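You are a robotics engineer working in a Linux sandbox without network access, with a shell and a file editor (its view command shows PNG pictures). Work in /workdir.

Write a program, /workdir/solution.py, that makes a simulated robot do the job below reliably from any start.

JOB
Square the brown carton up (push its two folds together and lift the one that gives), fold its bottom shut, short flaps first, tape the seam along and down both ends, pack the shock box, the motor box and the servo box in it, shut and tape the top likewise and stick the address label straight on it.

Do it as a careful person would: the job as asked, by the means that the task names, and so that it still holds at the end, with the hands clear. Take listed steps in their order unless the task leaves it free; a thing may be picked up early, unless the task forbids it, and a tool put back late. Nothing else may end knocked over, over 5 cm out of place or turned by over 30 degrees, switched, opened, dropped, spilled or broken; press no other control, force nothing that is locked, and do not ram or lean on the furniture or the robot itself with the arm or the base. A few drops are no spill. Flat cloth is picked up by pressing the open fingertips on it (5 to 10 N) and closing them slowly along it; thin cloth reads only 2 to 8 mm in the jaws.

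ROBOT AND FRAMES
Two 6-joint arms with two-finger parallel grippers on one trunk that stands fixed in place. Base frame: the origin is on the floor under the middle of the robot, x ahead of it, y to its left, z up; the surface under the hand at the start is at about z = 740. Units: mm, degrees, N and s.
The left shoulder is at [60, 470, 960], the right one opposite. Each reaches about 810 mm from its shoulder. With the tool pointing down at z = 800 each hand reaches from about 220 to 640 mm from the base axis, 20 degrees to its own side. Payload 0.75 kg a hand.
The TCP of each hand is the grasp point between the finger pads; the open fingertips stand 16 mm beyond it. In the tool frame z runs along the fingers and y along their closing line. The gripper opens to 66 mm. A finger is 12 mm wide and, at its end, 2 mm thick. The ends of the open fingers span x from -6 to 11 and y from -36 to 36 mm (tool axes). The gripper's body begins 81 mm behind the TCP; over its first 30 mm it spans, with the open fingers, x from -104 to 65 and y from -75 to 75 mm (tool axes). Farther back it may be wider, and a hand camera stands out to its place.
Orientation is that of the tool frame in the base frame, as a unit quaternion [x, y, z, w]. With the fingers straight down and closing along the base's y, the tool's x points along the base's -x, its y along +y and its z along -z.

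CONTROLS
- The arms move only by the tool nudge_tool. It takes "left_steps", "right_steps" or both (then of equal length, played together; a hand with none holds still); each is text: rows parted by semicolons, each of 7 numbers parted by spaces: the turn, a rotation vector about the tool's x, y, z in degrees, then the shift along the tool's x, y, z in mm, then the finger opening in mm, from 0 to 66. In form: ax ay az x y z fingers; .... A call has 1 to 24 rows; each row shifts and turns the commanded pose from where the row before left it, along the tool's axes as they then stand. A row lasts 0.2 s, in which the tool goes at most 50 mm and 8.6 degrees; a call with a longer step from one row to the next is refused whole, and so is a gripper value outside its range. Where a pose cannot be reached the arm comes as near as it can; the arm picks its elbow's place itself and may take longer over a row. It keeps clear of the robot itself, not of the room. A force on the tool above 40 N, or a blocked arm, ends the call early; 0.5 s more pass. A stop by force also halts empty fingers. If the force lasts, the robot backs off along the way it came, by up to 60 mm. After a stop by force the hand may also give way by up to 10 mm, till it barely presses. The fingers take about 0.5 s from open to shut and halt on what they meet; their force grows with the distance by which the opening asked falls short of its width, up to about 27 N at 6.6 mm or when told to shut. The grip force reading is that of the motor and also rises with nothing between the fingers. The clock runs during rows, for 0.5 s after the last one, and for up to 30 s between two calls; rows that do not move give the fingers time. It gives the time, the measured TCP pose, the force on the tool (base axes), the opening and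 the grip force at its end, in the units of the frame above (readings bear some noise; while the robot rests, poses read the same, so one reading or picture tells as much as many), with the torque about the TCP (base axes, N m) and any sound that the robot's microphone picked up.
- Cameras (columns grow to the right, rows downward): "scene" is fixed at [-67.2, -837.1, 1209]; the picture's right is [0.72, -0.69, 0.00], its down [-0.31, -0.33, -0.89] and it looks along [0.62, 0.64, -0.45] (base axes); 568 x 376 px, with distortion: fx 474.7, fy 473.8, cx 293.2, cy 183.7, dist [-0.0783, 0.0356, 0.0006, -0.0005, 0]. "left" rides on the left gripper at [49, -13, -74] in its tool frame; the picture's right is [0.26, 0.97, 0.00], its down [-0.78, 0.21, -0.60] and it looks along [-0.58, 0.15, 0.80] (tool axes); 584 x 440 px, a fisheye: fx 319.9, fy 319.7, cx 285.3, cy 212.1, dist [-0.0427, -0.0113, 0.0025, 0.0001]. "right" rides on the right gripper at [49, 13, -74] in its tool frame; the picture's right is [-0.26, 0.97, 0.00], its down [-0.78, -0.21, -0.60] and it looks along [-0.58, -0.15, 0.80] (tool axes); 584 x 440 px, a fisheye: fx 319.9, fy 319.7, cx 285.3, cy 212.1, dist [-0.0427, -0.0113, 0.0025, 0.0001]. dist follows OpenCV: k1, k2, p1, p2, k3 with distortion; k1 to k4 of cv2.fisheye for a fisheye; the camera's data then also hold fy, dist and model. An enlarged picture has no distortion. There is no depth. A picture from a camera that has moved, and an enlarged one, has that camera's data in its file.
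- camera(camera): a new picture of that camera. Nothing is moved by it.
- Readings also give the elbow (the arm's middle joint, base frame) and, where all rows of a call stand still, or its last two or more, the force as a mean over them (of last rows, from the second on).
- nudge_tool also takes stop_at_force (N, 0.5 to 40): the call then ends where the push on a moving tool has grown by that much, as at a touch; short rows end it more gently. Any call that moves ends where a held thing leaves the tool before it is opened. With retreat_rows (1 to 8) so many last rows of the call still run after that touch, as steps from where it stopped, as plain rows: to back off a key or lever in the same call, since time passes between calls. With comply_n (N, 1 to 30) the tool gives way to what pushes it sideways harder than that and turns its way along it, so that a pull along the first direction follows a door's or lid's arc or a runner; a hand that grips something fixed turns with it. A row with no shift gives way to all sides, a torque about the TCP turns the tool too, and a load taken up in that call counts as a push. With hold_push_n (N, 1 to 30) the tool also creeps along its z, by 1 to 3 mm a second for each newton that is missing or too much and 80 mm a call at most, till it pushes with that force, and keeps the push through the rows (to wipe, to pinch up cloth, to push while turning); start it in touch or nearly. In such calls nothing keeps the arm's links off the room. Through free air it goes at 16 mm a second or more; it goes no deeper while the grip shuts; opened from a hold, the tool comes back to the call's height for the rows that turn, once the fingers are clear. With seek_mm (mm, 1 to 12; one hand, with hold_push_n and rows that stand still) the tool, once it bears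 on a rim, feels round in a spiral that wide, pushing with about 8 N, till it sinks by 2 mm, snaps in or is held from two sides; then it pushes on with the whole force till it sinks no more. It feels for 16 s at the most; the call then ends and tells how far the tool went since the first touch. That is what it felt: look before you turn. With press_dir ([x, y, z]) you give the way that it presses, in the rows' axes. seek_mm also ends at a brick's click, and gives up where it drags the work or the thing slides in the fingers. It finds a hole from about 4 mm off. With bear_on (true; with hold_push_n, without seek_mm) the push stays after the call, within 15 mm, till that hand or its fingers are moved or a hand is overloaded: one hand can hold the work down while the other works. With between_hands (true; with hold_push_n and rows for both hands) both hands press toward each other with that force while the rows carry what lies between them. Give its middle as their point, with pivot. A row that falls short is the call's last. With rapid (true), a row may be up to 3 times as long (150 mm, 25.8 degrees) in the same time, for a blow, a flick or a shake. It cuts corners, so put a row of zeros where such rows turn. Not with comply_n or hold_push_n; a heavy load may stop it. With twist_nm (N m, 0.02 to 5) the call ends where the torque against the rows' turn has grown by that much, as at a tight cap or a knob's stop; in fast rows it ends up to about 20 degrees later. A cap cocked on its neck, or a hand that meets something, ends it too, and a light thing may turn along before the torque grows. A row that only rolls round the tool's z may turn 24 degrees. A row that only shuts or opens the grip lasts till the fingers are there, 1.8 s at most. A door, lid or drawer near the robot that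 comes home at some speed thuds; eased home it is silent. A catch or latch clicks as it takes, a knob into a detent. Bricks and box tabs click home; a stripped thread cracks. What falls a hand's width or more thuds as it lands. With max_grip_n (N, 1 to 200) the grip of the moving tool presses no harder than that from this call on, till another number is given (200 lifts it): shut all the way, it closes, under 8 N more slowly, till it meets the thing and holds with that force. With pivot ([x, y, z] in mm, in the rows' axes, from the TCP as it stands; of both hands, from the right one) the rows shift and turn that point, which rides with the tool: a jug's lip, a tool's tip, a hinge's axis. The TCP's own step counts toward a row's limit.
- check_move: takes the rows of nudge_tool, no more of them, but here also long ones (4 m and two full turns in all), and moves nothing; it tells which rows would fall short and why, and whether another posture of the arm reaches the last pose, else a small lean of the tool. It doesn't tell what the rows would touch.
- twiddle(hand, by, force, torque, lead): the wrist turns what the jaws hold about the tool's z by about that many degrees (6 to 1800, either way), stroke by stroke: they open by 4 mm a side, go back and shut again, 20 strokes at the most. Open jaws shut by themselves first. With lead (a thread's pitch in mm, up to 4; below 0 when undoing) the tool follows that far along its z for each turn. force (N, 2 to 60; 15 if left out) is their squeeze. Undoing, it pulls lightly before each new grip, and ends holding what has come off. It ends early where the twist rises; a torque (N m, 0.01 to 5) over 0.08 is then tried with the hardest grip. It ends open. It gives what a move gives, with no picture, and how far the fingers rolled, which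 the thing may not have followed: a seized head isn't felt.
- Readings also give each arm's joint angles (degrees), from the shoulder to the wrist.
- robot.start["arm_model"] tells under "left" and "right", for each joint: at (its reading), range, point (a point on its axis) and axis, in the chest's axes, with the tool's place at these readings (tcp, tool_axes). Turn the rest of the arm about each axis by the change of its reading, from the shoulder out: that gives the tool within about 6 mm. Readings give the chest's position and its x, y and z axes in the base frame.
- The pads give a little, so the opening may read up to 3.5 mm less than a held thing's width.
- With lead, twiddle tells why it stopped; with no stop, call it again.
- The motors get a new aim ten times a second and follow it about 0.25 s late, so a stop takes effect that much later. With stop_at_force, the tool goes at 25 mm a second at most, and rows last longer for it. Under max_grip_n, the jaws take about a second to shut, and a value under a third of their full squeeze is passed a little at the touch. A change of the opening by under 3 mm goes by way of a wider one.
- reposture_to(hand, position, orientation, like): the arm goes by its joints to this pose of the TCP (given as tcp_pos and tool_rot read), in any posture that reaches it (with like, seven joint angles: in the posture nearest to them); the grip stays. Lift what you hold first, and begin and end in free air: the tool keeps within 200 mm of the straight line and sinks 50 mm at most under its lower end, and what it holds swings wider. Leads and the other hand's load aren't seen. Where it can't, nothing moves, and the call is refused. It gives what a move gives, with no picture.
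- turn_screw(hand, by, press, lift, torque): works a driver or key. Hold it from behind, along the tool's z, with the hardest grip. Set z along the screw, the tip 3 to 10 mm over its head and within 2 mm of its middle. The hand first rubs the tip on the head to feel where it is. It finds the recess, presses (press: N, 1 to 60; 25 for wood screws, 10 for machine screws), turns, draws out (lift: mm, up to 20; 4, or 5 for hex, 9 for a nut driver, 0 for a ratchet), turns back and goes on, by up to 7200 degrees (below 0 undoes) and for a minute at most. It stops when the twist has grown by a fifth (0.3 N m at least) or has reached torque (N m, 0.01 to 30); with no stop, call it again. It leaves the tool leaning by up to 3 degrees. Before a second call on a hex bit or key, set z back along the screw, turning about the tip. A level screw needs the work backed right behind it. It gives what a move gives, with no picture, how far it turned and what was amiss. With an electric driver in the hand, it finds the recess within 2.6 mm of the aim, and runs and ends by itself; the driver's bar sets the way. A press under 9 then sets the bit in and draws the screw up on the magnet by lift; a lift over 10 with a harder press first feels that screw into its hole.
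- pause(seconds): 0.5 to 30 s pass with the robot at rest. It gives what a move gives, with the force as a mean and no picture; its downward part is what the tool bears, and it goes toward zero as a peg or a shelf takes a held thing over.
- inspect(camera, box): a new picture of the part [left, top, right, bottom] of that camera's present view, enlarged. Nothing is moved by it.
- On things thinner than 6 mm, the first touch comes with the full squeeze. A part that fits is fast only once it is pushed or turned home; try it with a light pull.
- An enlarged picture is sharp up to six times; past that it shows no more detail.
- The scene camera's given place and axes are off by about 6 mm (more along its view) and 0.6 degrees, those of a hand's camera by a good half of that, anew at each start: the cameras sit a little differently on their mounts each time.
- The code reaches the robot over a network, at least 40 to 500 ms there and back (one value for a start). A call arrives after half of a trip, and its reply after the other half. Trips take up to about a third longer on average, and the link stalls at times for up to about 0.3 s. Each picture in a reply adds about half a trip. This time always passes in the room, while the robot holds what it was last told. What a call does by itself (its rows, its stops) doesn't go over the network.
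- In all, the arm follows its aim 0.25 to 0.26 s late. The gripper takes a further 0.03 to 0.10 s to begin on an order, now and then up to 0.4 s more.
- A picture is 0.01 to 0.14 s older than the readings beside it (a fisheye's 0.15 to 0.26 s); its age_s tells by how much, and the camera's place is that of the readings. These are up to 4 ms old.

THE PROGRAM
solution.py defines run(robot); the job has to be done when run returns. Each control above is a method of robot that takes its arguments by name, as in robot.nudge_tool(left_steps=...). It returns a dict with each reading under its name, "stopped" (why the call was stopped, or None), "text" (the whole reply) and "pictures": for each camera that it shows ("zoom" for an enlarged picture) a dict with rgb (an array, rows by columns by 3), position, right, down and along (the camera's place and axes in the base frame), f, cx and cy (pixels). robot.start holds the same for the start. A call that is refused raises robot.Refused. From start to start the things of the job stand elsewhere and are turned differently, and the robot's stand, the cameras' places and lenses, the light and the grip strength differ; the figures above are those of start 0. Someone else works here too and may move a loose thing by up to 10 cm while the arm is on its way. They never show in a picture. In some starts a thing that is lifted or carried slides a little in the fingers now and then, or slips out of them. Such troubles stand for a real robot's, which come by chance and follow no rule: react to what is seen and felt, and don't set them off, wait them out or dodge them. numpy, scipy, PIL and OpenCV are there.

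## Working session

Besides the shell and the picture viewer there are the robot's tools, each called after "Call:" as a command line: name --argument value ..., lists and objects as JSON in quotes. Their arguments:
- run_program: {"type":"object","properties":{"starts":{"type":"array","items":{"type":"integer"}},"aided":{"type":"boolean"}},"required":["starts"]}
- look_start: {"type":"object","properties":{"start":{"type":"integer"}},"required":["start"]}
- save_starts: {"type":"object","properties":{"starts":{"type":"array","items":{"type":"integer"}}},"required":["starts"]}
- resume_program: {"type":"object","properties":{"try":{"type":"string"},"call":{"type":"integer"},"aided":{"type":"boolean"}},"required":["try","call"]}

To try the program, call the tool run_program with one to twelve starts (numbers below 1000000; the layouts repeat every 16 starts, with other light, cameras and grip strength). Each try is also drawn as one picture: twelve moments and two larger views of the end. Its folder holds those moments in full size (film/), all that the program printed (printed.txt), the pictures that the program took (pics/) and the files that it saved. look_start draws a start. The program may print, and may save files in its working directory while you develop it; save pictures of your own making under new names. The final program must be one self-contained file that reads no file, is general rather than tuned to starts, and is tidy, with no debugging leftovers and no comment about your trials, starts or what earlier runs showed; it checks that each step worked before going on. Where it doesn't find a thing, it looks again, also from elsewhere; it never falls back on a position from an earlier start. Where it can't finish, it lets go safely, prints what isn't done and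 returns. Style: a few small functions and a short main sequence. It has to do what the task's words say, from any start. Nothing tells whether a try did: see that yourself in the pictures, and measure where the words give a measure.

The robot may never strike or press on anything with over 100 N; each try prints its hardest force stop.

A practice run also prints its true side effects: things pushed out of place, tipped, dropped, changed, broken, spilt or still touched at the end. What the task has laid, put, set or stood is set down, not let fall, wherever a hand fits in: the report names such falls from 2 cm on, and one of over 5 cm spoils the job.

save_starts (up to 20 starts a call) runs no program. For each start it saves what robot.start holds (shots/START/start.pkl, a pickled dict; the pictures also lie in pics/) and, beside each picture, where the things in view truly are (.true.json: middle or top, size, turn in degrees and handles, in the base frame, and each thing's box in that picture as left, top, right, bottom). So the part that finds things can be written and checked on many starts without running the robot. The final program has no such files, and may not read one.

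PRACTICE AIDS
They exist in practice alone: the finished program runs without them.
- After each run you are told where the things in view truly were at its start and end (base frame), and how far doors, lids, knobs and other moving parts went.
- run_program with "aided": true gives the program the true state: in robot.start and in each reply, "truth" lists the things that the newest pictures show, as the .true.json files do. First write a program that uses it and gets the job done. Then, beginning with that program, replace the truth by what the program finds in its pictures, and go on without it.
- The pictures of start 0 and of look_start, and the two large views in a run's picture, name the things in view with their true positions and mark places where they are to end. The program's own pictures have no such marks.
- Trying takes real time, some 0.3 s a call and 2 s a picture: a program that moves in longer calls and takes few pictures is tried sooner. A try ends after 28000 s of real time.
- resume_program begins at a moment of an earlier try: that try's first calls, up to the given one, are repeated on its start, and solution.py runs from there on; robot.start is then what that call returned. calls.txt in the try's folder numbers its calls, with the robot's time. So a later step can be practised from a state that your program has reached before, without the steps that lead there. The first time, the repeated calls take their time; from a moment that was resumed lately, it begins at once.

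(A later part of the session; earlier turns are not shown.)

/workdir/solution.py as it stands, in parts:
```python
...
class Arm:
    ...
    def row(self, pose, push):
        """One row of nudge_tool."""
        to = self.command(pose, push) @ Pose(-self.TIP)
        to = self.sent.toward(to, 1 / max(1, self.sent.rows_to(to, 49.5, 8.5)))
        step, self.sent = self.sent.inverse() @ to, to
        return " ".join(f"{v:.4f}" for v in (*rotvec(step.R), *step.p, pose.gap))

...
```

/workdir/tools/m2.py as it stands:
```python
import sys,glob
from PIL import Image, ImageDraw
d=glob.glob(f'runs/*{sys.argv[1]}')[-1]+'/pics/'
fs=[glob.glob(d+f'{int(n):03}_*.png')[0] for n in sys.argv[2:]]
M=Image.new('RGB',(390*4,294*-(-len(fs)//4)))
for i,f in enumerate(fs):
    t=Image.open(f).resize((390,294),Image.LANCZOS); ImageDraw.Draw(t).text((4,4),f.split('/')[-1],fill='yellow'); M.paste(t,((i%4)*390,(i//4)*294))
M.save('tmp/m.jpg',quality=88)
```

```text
truly, at the start (base frame, mm): brown carton middle [458.0, -222.0, 742.0], turned -84.0 degrees; shock box middle [359.0, 155.0, 758.0], turned 93.0 degrees; brown carton inside top [414.0, -227.0, 818.0], turned -84.0 degrees; motor box middle [437.0, 219.0, 767.0], turned 93.0 degrees; servo box middle [442.0, 103.0, 762.0], turned 93.0 degrees; address label middle [551.0, -11.0, 815.0], turned -93.0 degrees; spares board middle [401.0, 167.0, 743.0], turned 93.0 degrees; brown carton left bottom flap middle [370.0, -201.0, 748.0], turned to 0.0 degrees (shut 90.0, open 0.0); brown carton front bottom flap middle [370.0, -231.0, 742.0], turned to 0.0 degrees (shut 90.0, open 0.0); brown carton left wall middle [455.0, -192.0, 748.0], turned to 2.0 degrees (shut 90.0, open 0.0); label feeder middle [577.0, -13.0, 777.0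], turned -93.0 degrees; brown carton back bottom flap middle [385.0, -380.0, 751.0], turned to 0.0 degrees (shut 90.0, open 0.0); brown carton back wall middle [473.0, -371.0, 751.0], turned to 178.0 degrees (shut 90.0, open 0.0); brown carton left top flap middle [539.0, -183.0, 748.0], turned to 0.0 degrees (shut 90.0, open 0.0); brown carton front top flap middle [546.0, -213.0, 742.0], turned to 0.0 degrees (shut 90.0, open 0.0); brown carton back top flap middle [562.0, -362.0, 751.0], turned to 0.0 degrees (shut 90.0, open 0.0)
truly, at the end (base frame, mm): brown carton middle [434.0, -185.0, 792.0], turned -61.0 degrees; address label middle [385.0, -210.0, 845.0], turned -151.0 degrees; brown carton left top flap middle [335.0, -164.0, 839.0], turned to 90.0 degrees (shut 90.0, open 0.0); brown carton right top flap middle [401.0, -285.0, 838.0], turned to 91.7 degrees (shut 90.0, open 0.0); brown carton left wall middle [315.0, -131.0, 792.0], turned to 88.7 degrees (shut 90.0, open 0.0); brown carton right wall middle [420.0, -317.0, 792.0], turned to 88.7 degrees (shut 90.0, open 0.0); brown carton front top flap middle [400.0, -204.0, 843.0], turned to 90.3 degrees (shut 90.0, open 0.0); brown carton back top flap middle [335.0, -245.0, 843.0], turned to 89.8 degrees (shut 90.0, open 0.0); red tape gun middle [481.0, -583.0, 769.0], turned 7.0 degrees; brown carton back wall middle [301.0, -263.0, 792.0], turned to 91.3 degrees (shut 90.0, open 0.0); spares board middle [401.0, 167.0, 743.0], turned 93.0 degrees; label feeder middle [577.0, -13.0, 777.0], turned -93.0 degrees
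truly, parts that move: brown carton left bottom flap turns from 90 (shut) to 0 (open) degrees: 0 at the start, 0 to 152.9 on the way, 89.7 at the end; brown carton front bottom flap turns from 90 (shut) to 0 (open) degrees: 0 at the start, -1.9 to 90.4 on the way, 90 at the end; brown carton left wall turns from 90 (shut) to 0 (open) degrees: 2 at the start, 2 to 135 on the way, 88.7 at the end; brown carton back bottom flap turns from 90 (shut) to 0 (open) degrees: 0 at the start, -54.9 to 90.4 on the way, 90 at the end; brown carton back wall turns from 90 (shut) to 0 (open) degrees: 178 at the start, 45 to 178 on the way, 91.3 at the end; brown carton left top flap turns from 90 (shut) to 0 (open) degrees: 0 at the start, -74.9 to 141.2 on the way, 90 at the end; brown carton front top flap turns from 90 (shut) to 0 (open) degrees: 0 at the start, -116.2 to 90.4 on the way, 90.3 at the end; brown carton back top flap turns from 90 (shut) to 0 (open) degrees: 0 at the start, -21.5 to 90.4 on the way, 89.8 at the end
The carton is packed, taped and labelled.

start 12807: the program ran to its end; ended at 1433 s after 487 calls; force stops 0; side effects: none; picture: runs/079_start12807/film.png
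truly, at the start (base frame, mm): brown carton middle [464.0, -270.0, 742.0], turned -45.0 degrees; shock box middle [330.0, 169.0, 758.0], turned 78.0 degrees; brown carton inside top [432.0, -301.0, 818.0], turned -45.0 degrees; motor box middle [421.0, 211.0, 767.0], turned 78.0 degrees; servo box middle [397.0, 97.0, 762.0], turned 78.0 degrees; address label middle [592.0, -30.0, 815.0], turned -87.0 degrees; brown carton left bottom flap middle [383.0, -308.0, 748.0], turned to 0.0 degrees (shut 90.0, open 0.0); brown carton left wall middle [443.0, -249.0, 748.0], turned to 2.0 degrees (shut 90.0, open 0.0); brown carton front bottom flap middle [401.0, -332.0, 742.0], turned to 0.0 degrees (shut 90.0, open 0.0); brown carton left top flap middle [504.0, -189.0, 748.0], turned to 0.0 degrees (shut 90.0, open 0.0); brown carton front top flap middle [527.0, -208.0, 742.0], turned to 0.0 degrees (shut 90.0, open 0.0); brown carton back bottom flap middle [506.0, -439.0, 751.0], turned to 0.0 degrees (shut 90.0, open 0.0); spares board middle [374.0, 170.0, 743.0], turned 78.0 degrees; brown carton back wall middle [569.0, -377.0, 751.0], turned to 178.0 degrees (shut 90.0, open 0.0); brown carton back top flap middle [633.0, -315.0, 751.0], turned to 0.0 degrees (shut 90.0, open 0.0); red tape gun middle [448.0, -562.0, 769.0], turned -3.0 degrees
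truly, at the end (base frame, mm): brown carton middle [448.0, -194.0, 792.0], turned -62.0 degrees; address label middle [403.0, -213.0, 845.0], turned -152.0 degrees; brown carton left top flap middle [349.0, -171.0, 839.0], turned to 90.0 degrees (shut 90.0, open 0.0); brown carton right top flap middle [412.0, -293.0, 838.0], turned to 91.8 degrees (shut 90.0, open 0.0); brown carton left wall middle [331.0, -138.0, 792.0], turned to 88.6 degrees (shut 90.0, open 0.0); brown carton right wall middle [431.0, -326.0, 792.0], turned to 88.6 degrees (shut 90.0, open 0.0); red tape gun middle [451.0, -558.0, 769.0], turned 3.0 degrees; brown carton front top flap middle [414.0, -212.0, 843.0], turned to 90.3 degrees (shut 90.0, open 0.0); brown carton back top flap middle [348.0, -251.0, 843.0], turned to 89.8 degrees (shut 90.0, open 0.0); brown carton back wall middle [314.0, -269.0, 792.0], turned to 91.4 degrees (shut 90.0, open 0.0); spares board middle [374.0, 170.0, 743.0], turned 78.0 degrees; label feeder middle [618.0, -29.0, 777.0], turned -87.0 degrees
truly, parts that move: brown carton left bottom flap turns from 90 (shut) to 0 (open) degrees: 0 at the start, 0 to 156.6 on the way, 89.7 at the end; brown carton left wall turns from 90 (shut) to 0 (open) degrees: 2 at the start, 2 to 135 on the way, 88.6 at the end; brown carton front bottom flap turns from 90 (shut) to 0 (open) degrees: 0 at the start, -2.2 to 90.4 on the way, 90 at the end; brown carton left top flap turns from 90 (shut) to 0 (open) degrees: 0 at the start, -75.8 to 141.1 on the way, 90 at the end; brown carton front top flap turns from 90 (shut) to 0 (open) degrees: 0 at the start, -112.1 to 90.4 on the way, 90.3 at the end; brown carton back bottom flap turns from 90 (shut) to 0 (open)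 degrees: 0 at the start, -55.1 to 90.4 on the way, 90 at the end; brown carton back wall turns from 90 (shut) to 0 (open) degrees: 178 at the start, 45 to 178 on the way, 91.4 at the end; brown carton back top flap turns from 90 (shut) to 0 (open) degrees: 0 at the start, -21.2 to 90.4 on the way, 89.8 at the end
The carton is packed, taped and labelled.

start 12802: the program ran to its end; ended at 1330 s after 497 calls; force stops 0; side effects: none; picture: runs/079_start12802/film.png
truly, at the start (base frame, mm): brown carton middle [383.0, -174.0, 742.0], turned -86.0 degrees; shock box middle [338.0, 175.0, 758.0], turned 76.0 degrees; brown carton inside top [338.0, -178.0, 818.0], turned -86.0 degrees; motor box middle [430.0, 214.0, 767.0], turned 76.0 degrees; servo box middle [402.0, 101.0, 762.0], turned 76.0 degrees; address label middle [575.0, 6.0, 815.0], turned -103.0 degrees; brown carton left bottom flap middle [296.0, -151.0, 748.0], turned to 0.0 degrees (shut 90.0, open 0.0); brown carton left wall middle [380.0, -144.0, 748.0], turned to 2.0 degrees (shut 90.0, open 0.0); brown carton front bottom flap middle [294.0, -181.0, 742.0], turned to 0.0 degrees (shut 90.0, open 0.0); brown carton left top flap middle [465.0, -138.0, 748.0], turned to 0.0 degrees (shut 90.0, open 0.0); brown carton front top flap middle [471.0, -168.0, 742.0], turned to 0.0 degrees (shut 90.0, open 0.0); brown carton back bottom flap middle [306.0, -331.0, 751.0], turned to 0.0 degrees (shut 90.0, open 0.0); brown carton back wall middle [394.0, -324.0, 751.0], turned to 178.0 degrees (shut 90.0, open 0.0); spares board middle [381.0, 174.0, 743.0], turned 76.0 degrees; brown carton back top flap middle [483.0, -317.0, 751.0], turned to 0.0 degrees (shut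 90.0, open 0.0); label feeder middle [600.0, 0.0, 777.0], turned -103.0 degrees
truly, at the end (base frame, mm): brown carton middle [433.0, -200.0, 792.0], turned -62.0 degrees; address label middle [387.0, -219.0, 845.0], turned -152.0 degrees; brown carton left top flap middle [335.0, -177.0, 839.0], turned to 90.0 degrees (shut 90.0, open 0.0); brown carton right top flap middle [398.0, -299.0, 838.0], turned to 91.8 degrees (shut 90.0, open 0.0); brown carton left wall middle [316.0, -143.0, 792.0], turned to 88.7 degrees (shut 90.0, open 0.0); brown carton right wall middle [416.0, -332.0, 792.0], turned to 88.7 degrees (shut 90.0, open 0.0); brown carton front top flap middle [400.0, -218.0, 843.0], turned to 90.3 degrees (shut 90.0, open 0.0); red tape gun middle [274.0, -523.0, 767.0], turned 86.0 degrees; brown carton back top flap middle [333.0, -257.0, 843.0], turned to 89.9 degrees (shut 90.0, open 0.0); brown carton back wall middle [299.0, -275.0, 792.0], turned to 91.3 degrees (shut 90.0, open 0.0); spares board middle [381.0, 174.0, 743.0], turned 76.0 degrees; label feeder middle [600.0, 0.0, 777.0], turned -103.0 degrees
truly, parts that move: brown carton left bottom flap turns from 90 (shut) to 0 (open) degrees: 0 at the start, 0 to 156.5 on the way, 89.7 at the end; brown carton left wall turns from 90 (shut) to 0 (open) degrees: 2 at the start, 2 to 135 on the way, 88.7 at the end; brown carton front bottom flap turns from 90 (shut) to 0 (open) degrees: 0 at the start, -2.5 to 90.4 on the way, 90 at the end; brown carton left top flap turns from 90 (shut) to 0 (open) degrees: 0 at the start, -73.1 to 141.2 on the way, 90 at the end; brown carton front top flap turns from 90 (shut) to 0 (open) degrees: 0 at the start, -111.2 to 90.4 on the way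, 90.3 at the end; brown carton back bottom flap turns from 90 (shut) to 0 (open) degrees: 0 at the start, -55.8 to 90.4 on the way, 90 at the end; brown carton back wall turns from 90 (shut) to 0 (open) degrees: 178 at the start, 45 to 178 on the way, 91.3 at the end; brown carton back top flap turns from 90 (shut) to 0 (open) degrees: 0 at the start, -21.3 to 90.4 on the way, 89.9 at the end
Could not pack the servo box at attempt 1: stopped in row 5 (left hand): the held thing left the tool; the commanded pose is now the measured one
The carton is packed, taped and labelled.
```

```bash
cd /workdir && cmp solution.py tmp/solution_079.py && echo same && timeout 100 python3 tools/ends.py 079; ls runs/079_start12802/pics | grep png | tail -18 | tr '\n' ' '; python3 tools/m2.py 12802 $(ls runs/079_start12802/pics | grep png | tail -16 | cut -c1-3); tail -95 runs/079_start12802/calls.txt | sed 's/nudge_tool/n/' | tr '\n' ';'; echo; echo; tail -95 runs/078_start11202/calls.txt | sed 's/nudge_tool/n/' | tr '\n' ';'
```

```text
same
412_right.png 416_left.png 417_right.png 434_left.png 435_right.png 445_left.png 446_right.png 454_left.png 464_right.png 467_right.png 478_right.png 481_left.png 514_left.png 515_right.png 520_left.png 533_right.png 553_left.png 554_right.png 403 1067.6 s n;404 1069.0 s n;405 1071.8 s n;406 1074.9 s n;407 1076.4 s n;408 1079.4 s n;409 1080.7 s pause;410 1081.0 s camera;411 1085.9 s n;412 1087.1 s pause;413 1087.3 s camera;414 1089.4 s n;415 1092.4 s n;416 1095.4 s n;417 1100.1 s n;418 1101.2 s n;419 1104.2 s n;420 1109.8 s n;421 1115.4 s n;422 1118.6 s n;423 1119.9 s pause;424 1120.1 s camera;425 1121.7 s n;426 1122.9 s pause;427 1123.2 s camera;428 1124.4 s n;429 1127.4 s n;430 1133.0 s n;431 1135.8 s n;432 1139.4 s n;433 1141.1 s n;434 1146.1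 s n;435 1149.7 s n;436 1152.9 s n;437 1154.2 s n;438 1159.8 s n;439 1165.4 s n;440 1167.0 s n;441 1171.4 s n;442 1174.0 s n;443 1178.7 s n;444 1180.7 s n;445 1184.4 s n;446 1186.8 s n;447 1192.4 s n;448 1193.6 s n;449 1194.6 s n;450 1200.2 s n;451 1205.7 s n;452 1206.9 s n;453 1208.4 s n;454 1211.5 s n;455 1217.1 s n;456 1221.9 s n;457 1223.2 s pause;458 1223.5 s camera;459 1223.8 s camera;460 1228.5 s n;461 1234.1 s n;462 1235.2 s n;463 1236.5 s pause;464 1236.8 s camera;465 1241.7 s n;466 1243.3 s n;467 1249.7 s n;468 1251.5 s n;469 1257.1 s n;470 1263.0 s n;471 1264.7 s reposture_to;472 1270.2 s n;473 1273.8 s n;474 1278.9 s n;475 1280.2 s pause;476 1280.4 s camera;477 1285.6 s n;478 1291.3 s n;479 1292.8 s n;480 1295.4 s n;481 1297.0 s n;482 1298.7 s n;483 1300.3 s n;484 1301.6 s n;485 1304.2 s n;486 1305.7 s n;487 1307.5 s n;488 1309.2 s n;489 1311.1 s n;490 1312.7 s n;491 1315.6 s n;492 1321.2 s n;493 1326.8 s n;494 1328.0 s n;495 1329.2 s pause;496 1329.5 s camera;497 1329.9 s camera;

379 951.0 s n;380 954.0 s n;381 955.2 s n;382 958.0 s n;383 959.1 s pause;384 959.2 s camera;385 964.1 s n;386 965.2 s pause;387 965.3 s camera;388 967.1 s n;389 969.9 s n;390 973.1 s n;391 977.2 s n;392 978.2 s n;393 981.0 s n;394 986.5 s n;395 991.9 s n;396 994.9 s n;397 996.0 s pause;398 996.1 s camera;399 997.0 s n;400 998.1 s pause;401 998.3 s camera;402 999.2 s n;403 1002.1 s n;404 1007.6 s n;405 1010.2 s n;406 1013.6 s n;407 1015.2 s n;408 1020.1 s n;409 1023.7 s n;410 1026.7 s n;411 1028.0 s n;412 1033.4 s n;413 1038.8 s n;414 1040.3 s n;415 1044.5 s n;416 1046.9 s n;417 1051.5 s n;418 1053.4 s n;419 1057.0 s n;420 1059.2 s n;421 1064.7 s n;422 1065.7 s n;423 1066.6 s n;424 1072.0 s n;425 1077.4 s n;426 1080.5 s n;427 1085.9 s n;428 1087.7 s n;429 1088.9 s n;430 1090.9 s n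;431 1094.0 s n;432 1099.4 s n;433 1104.0 s n;434 1105.1 s pause;435 1105.2 s camera;436 1105.4 s camera;437 1109.9 s n;438 1115.4 s n;439 1116.4 s n;440 1117.5 s pause;441 1117.6 s camera;442 1122.3 s n;443 1123.7 s n;444 1129.8 s n;445 1131.4 s n;446 1137.0 s n;447 1142.4 s n;448 1147.8 s n;449 1150.0 s n;450 1155.0 s n;451 1156.1 s pause;452 1156.2 s camera;453 1161.2 s n;454 1166.7 s n;455 1168.3 s n;456 1170.8 s n;457 1172.2 s n;458 1173.8 s n;459 1175.2 s n;460 1176.5 s n;461 1178.9 s n;462 1180.3 s n;463 1181.9 s n;464 1183.3 s n;465 1185.0 s n;466 1186.4 s n;467 1189.2 s n;468 1194.6 s n;469 1200.1 s n;470 1201.1 s n;471 1202.2 s pause;472 1202.3 s camera;473 1202.5 s camera;
```

View /workdir/tmp/end_079.png

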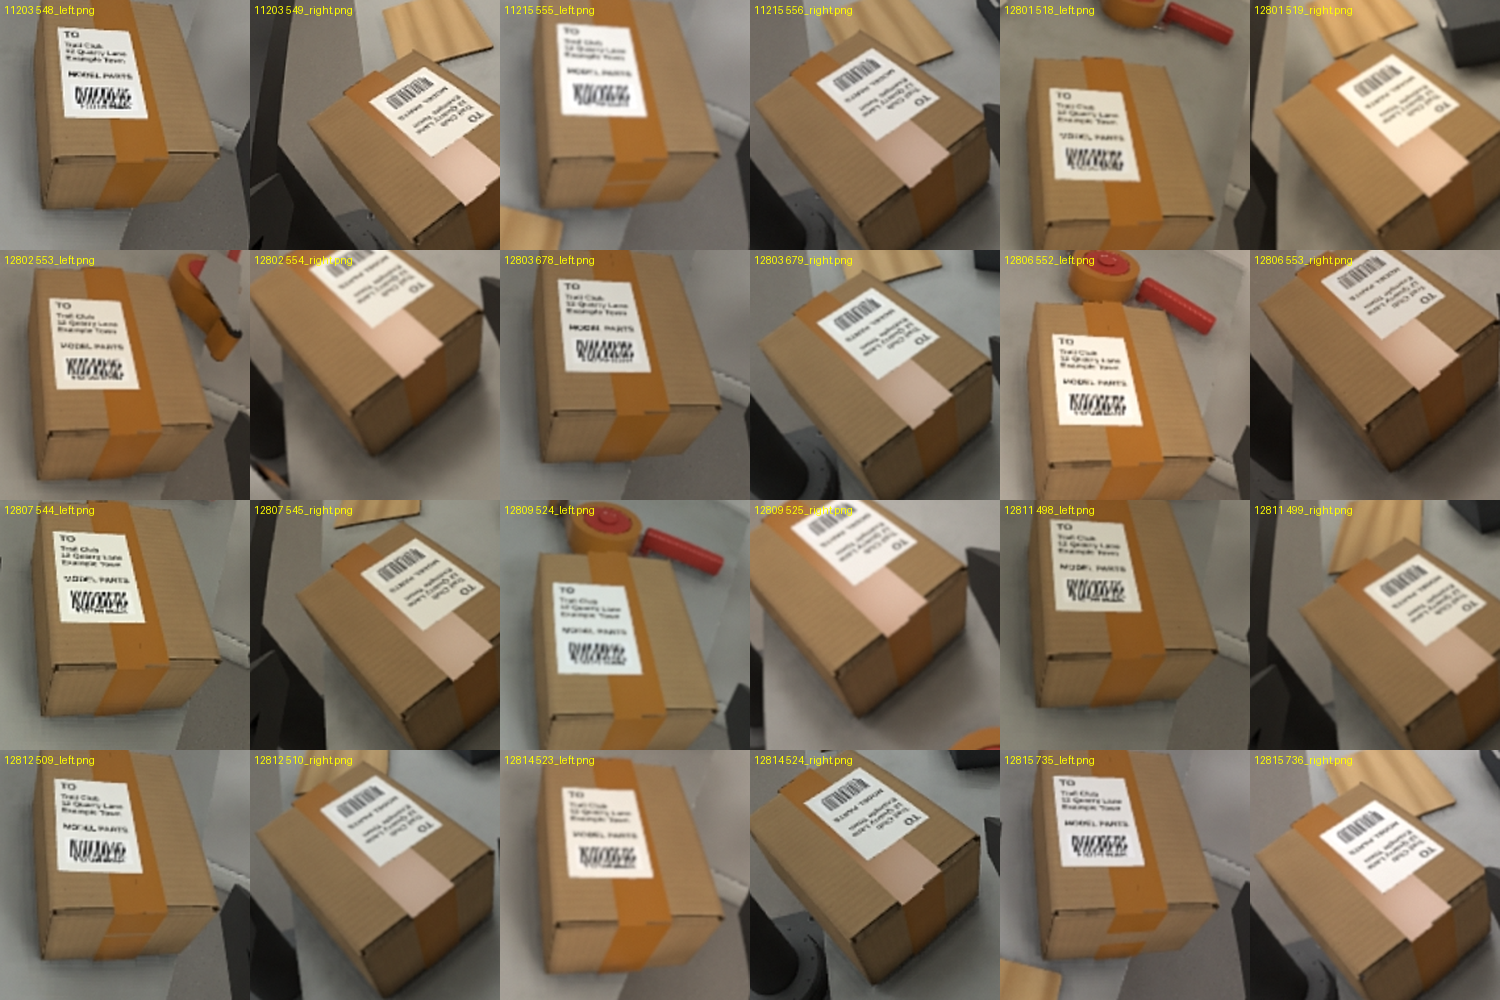

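View /workdir/tmp/bottom_079.png

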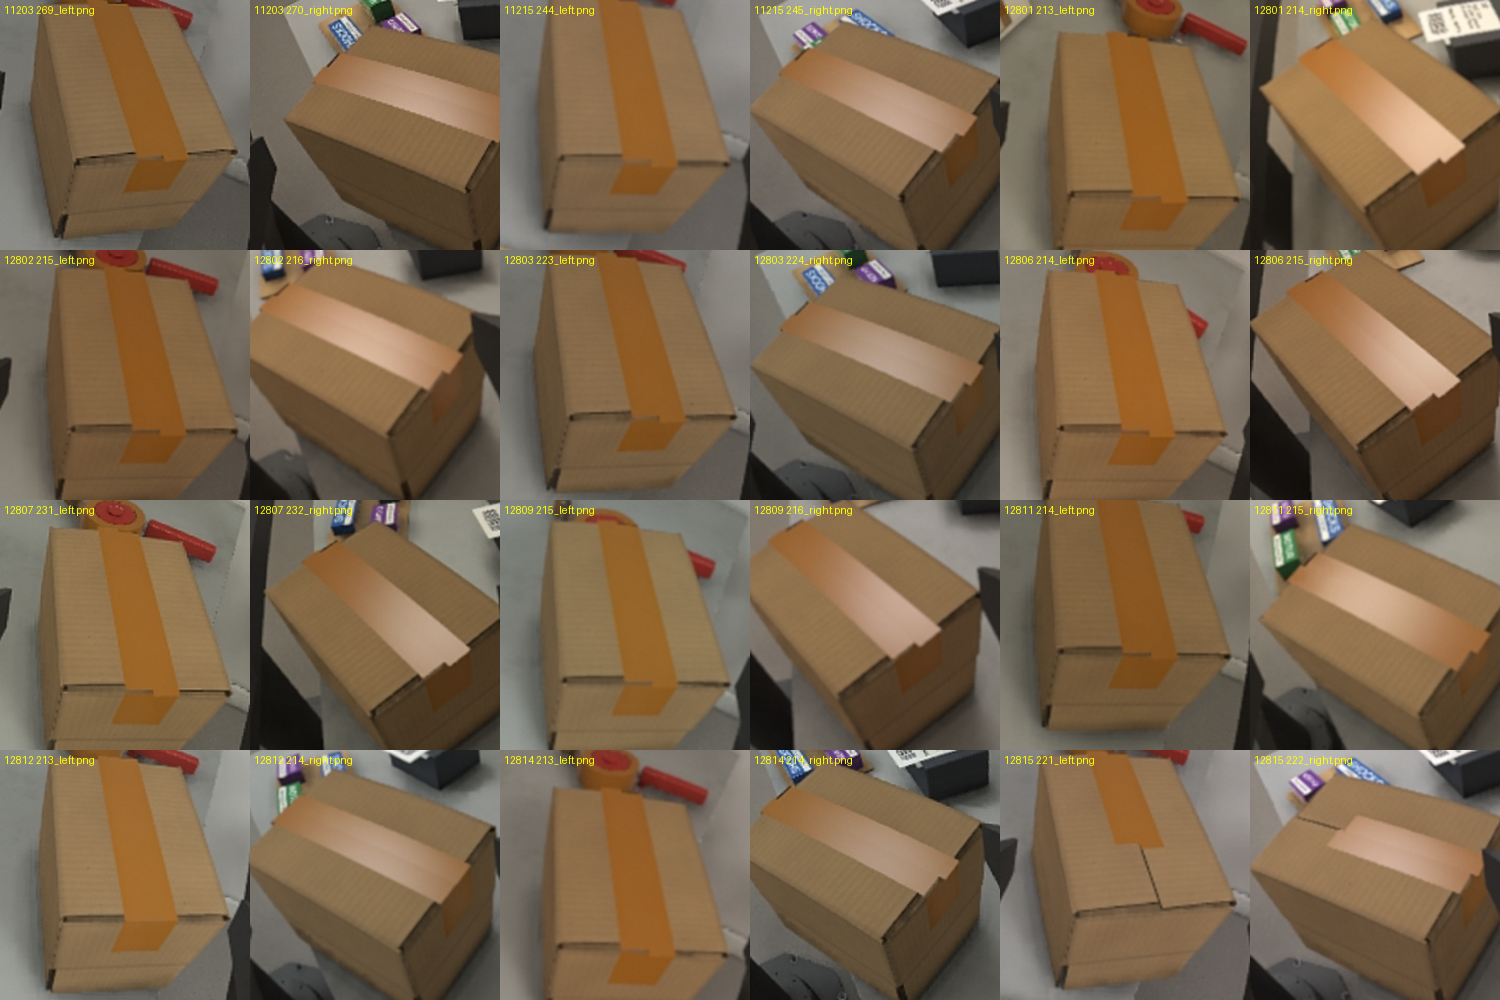

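View /workdir/tmp/inside_079.png

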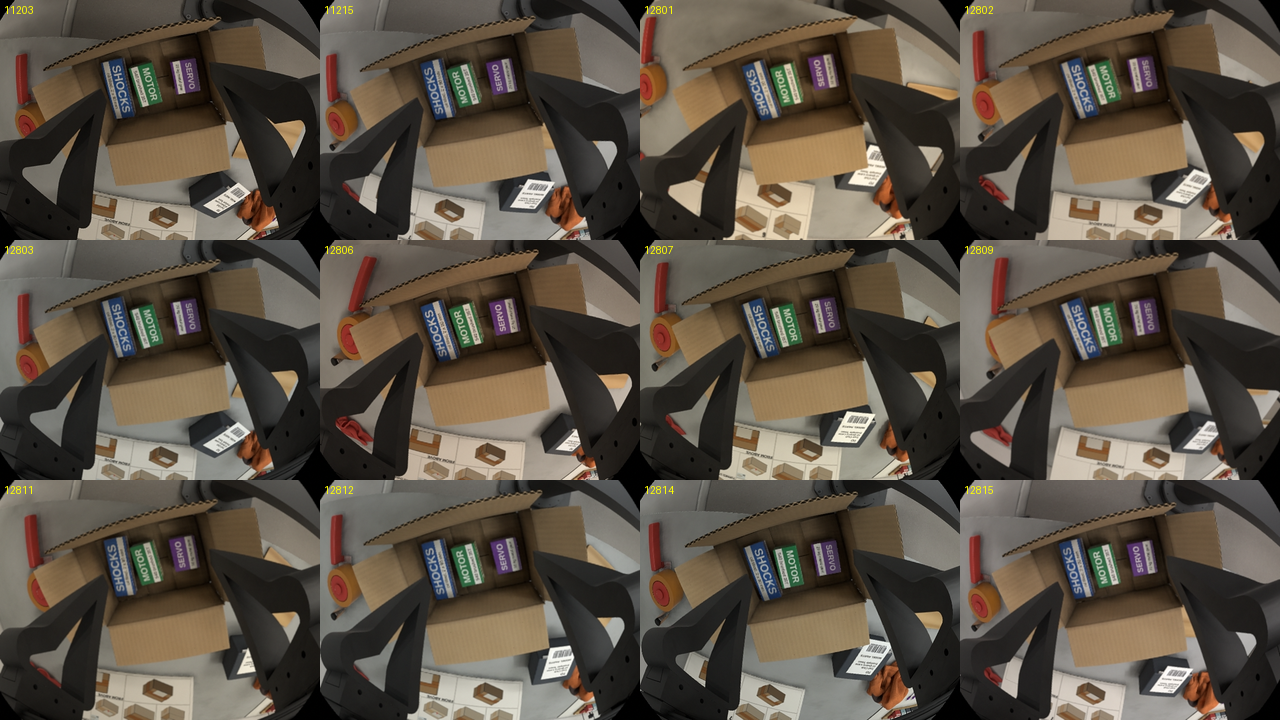

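View /workdir/tmp/m.jpg

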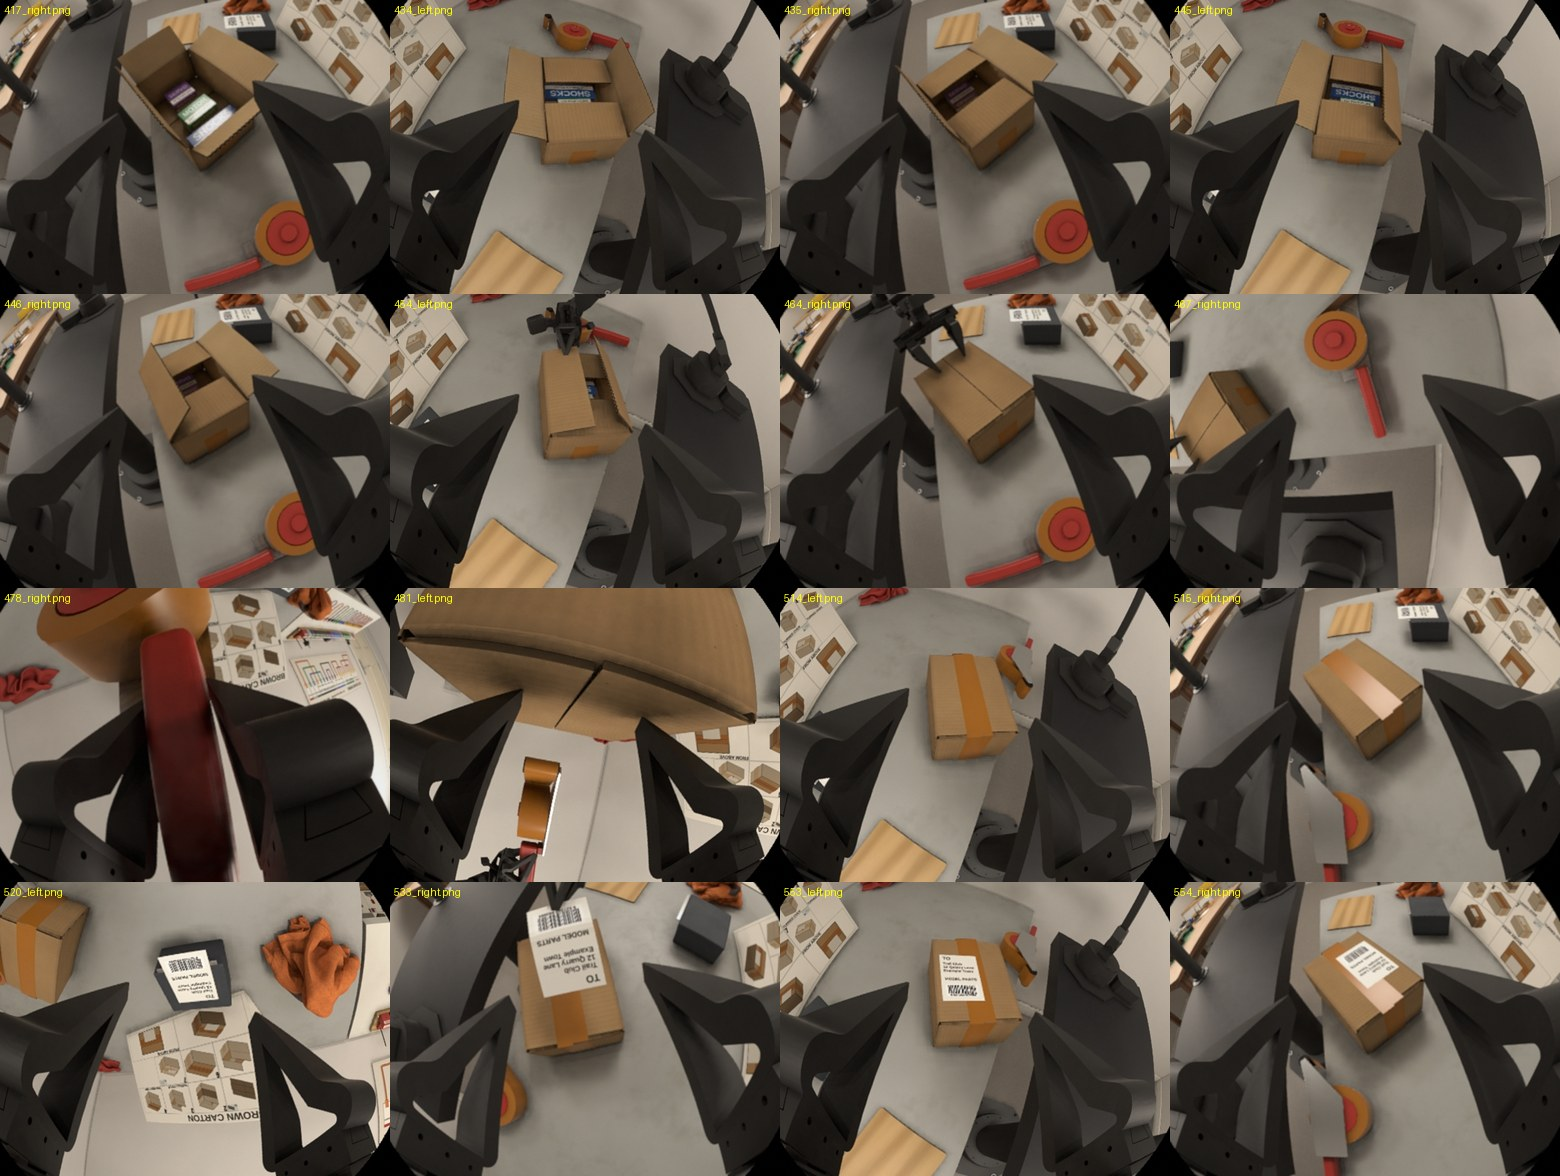

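```bash
cd /workdir && n=$(ls runs/079_start12815/pics | grep png | cut -c1-3 | awk '$1+0>222' | head -8); echo $n; python3 tools/m2.py 12815 $n; grep -n "open(\|pickle\|truth" solution.py
```

```text
230 233 246 249 286 287 300 301
```

View /workdir/tmp/m.jpg

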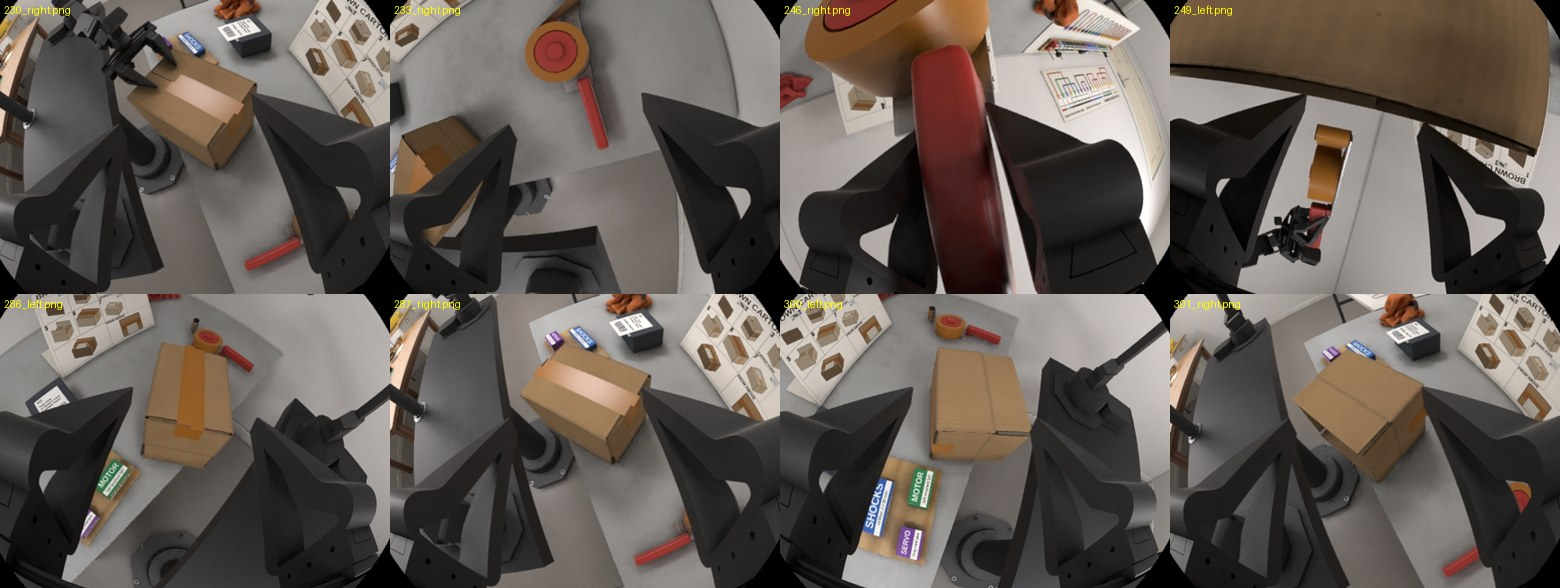

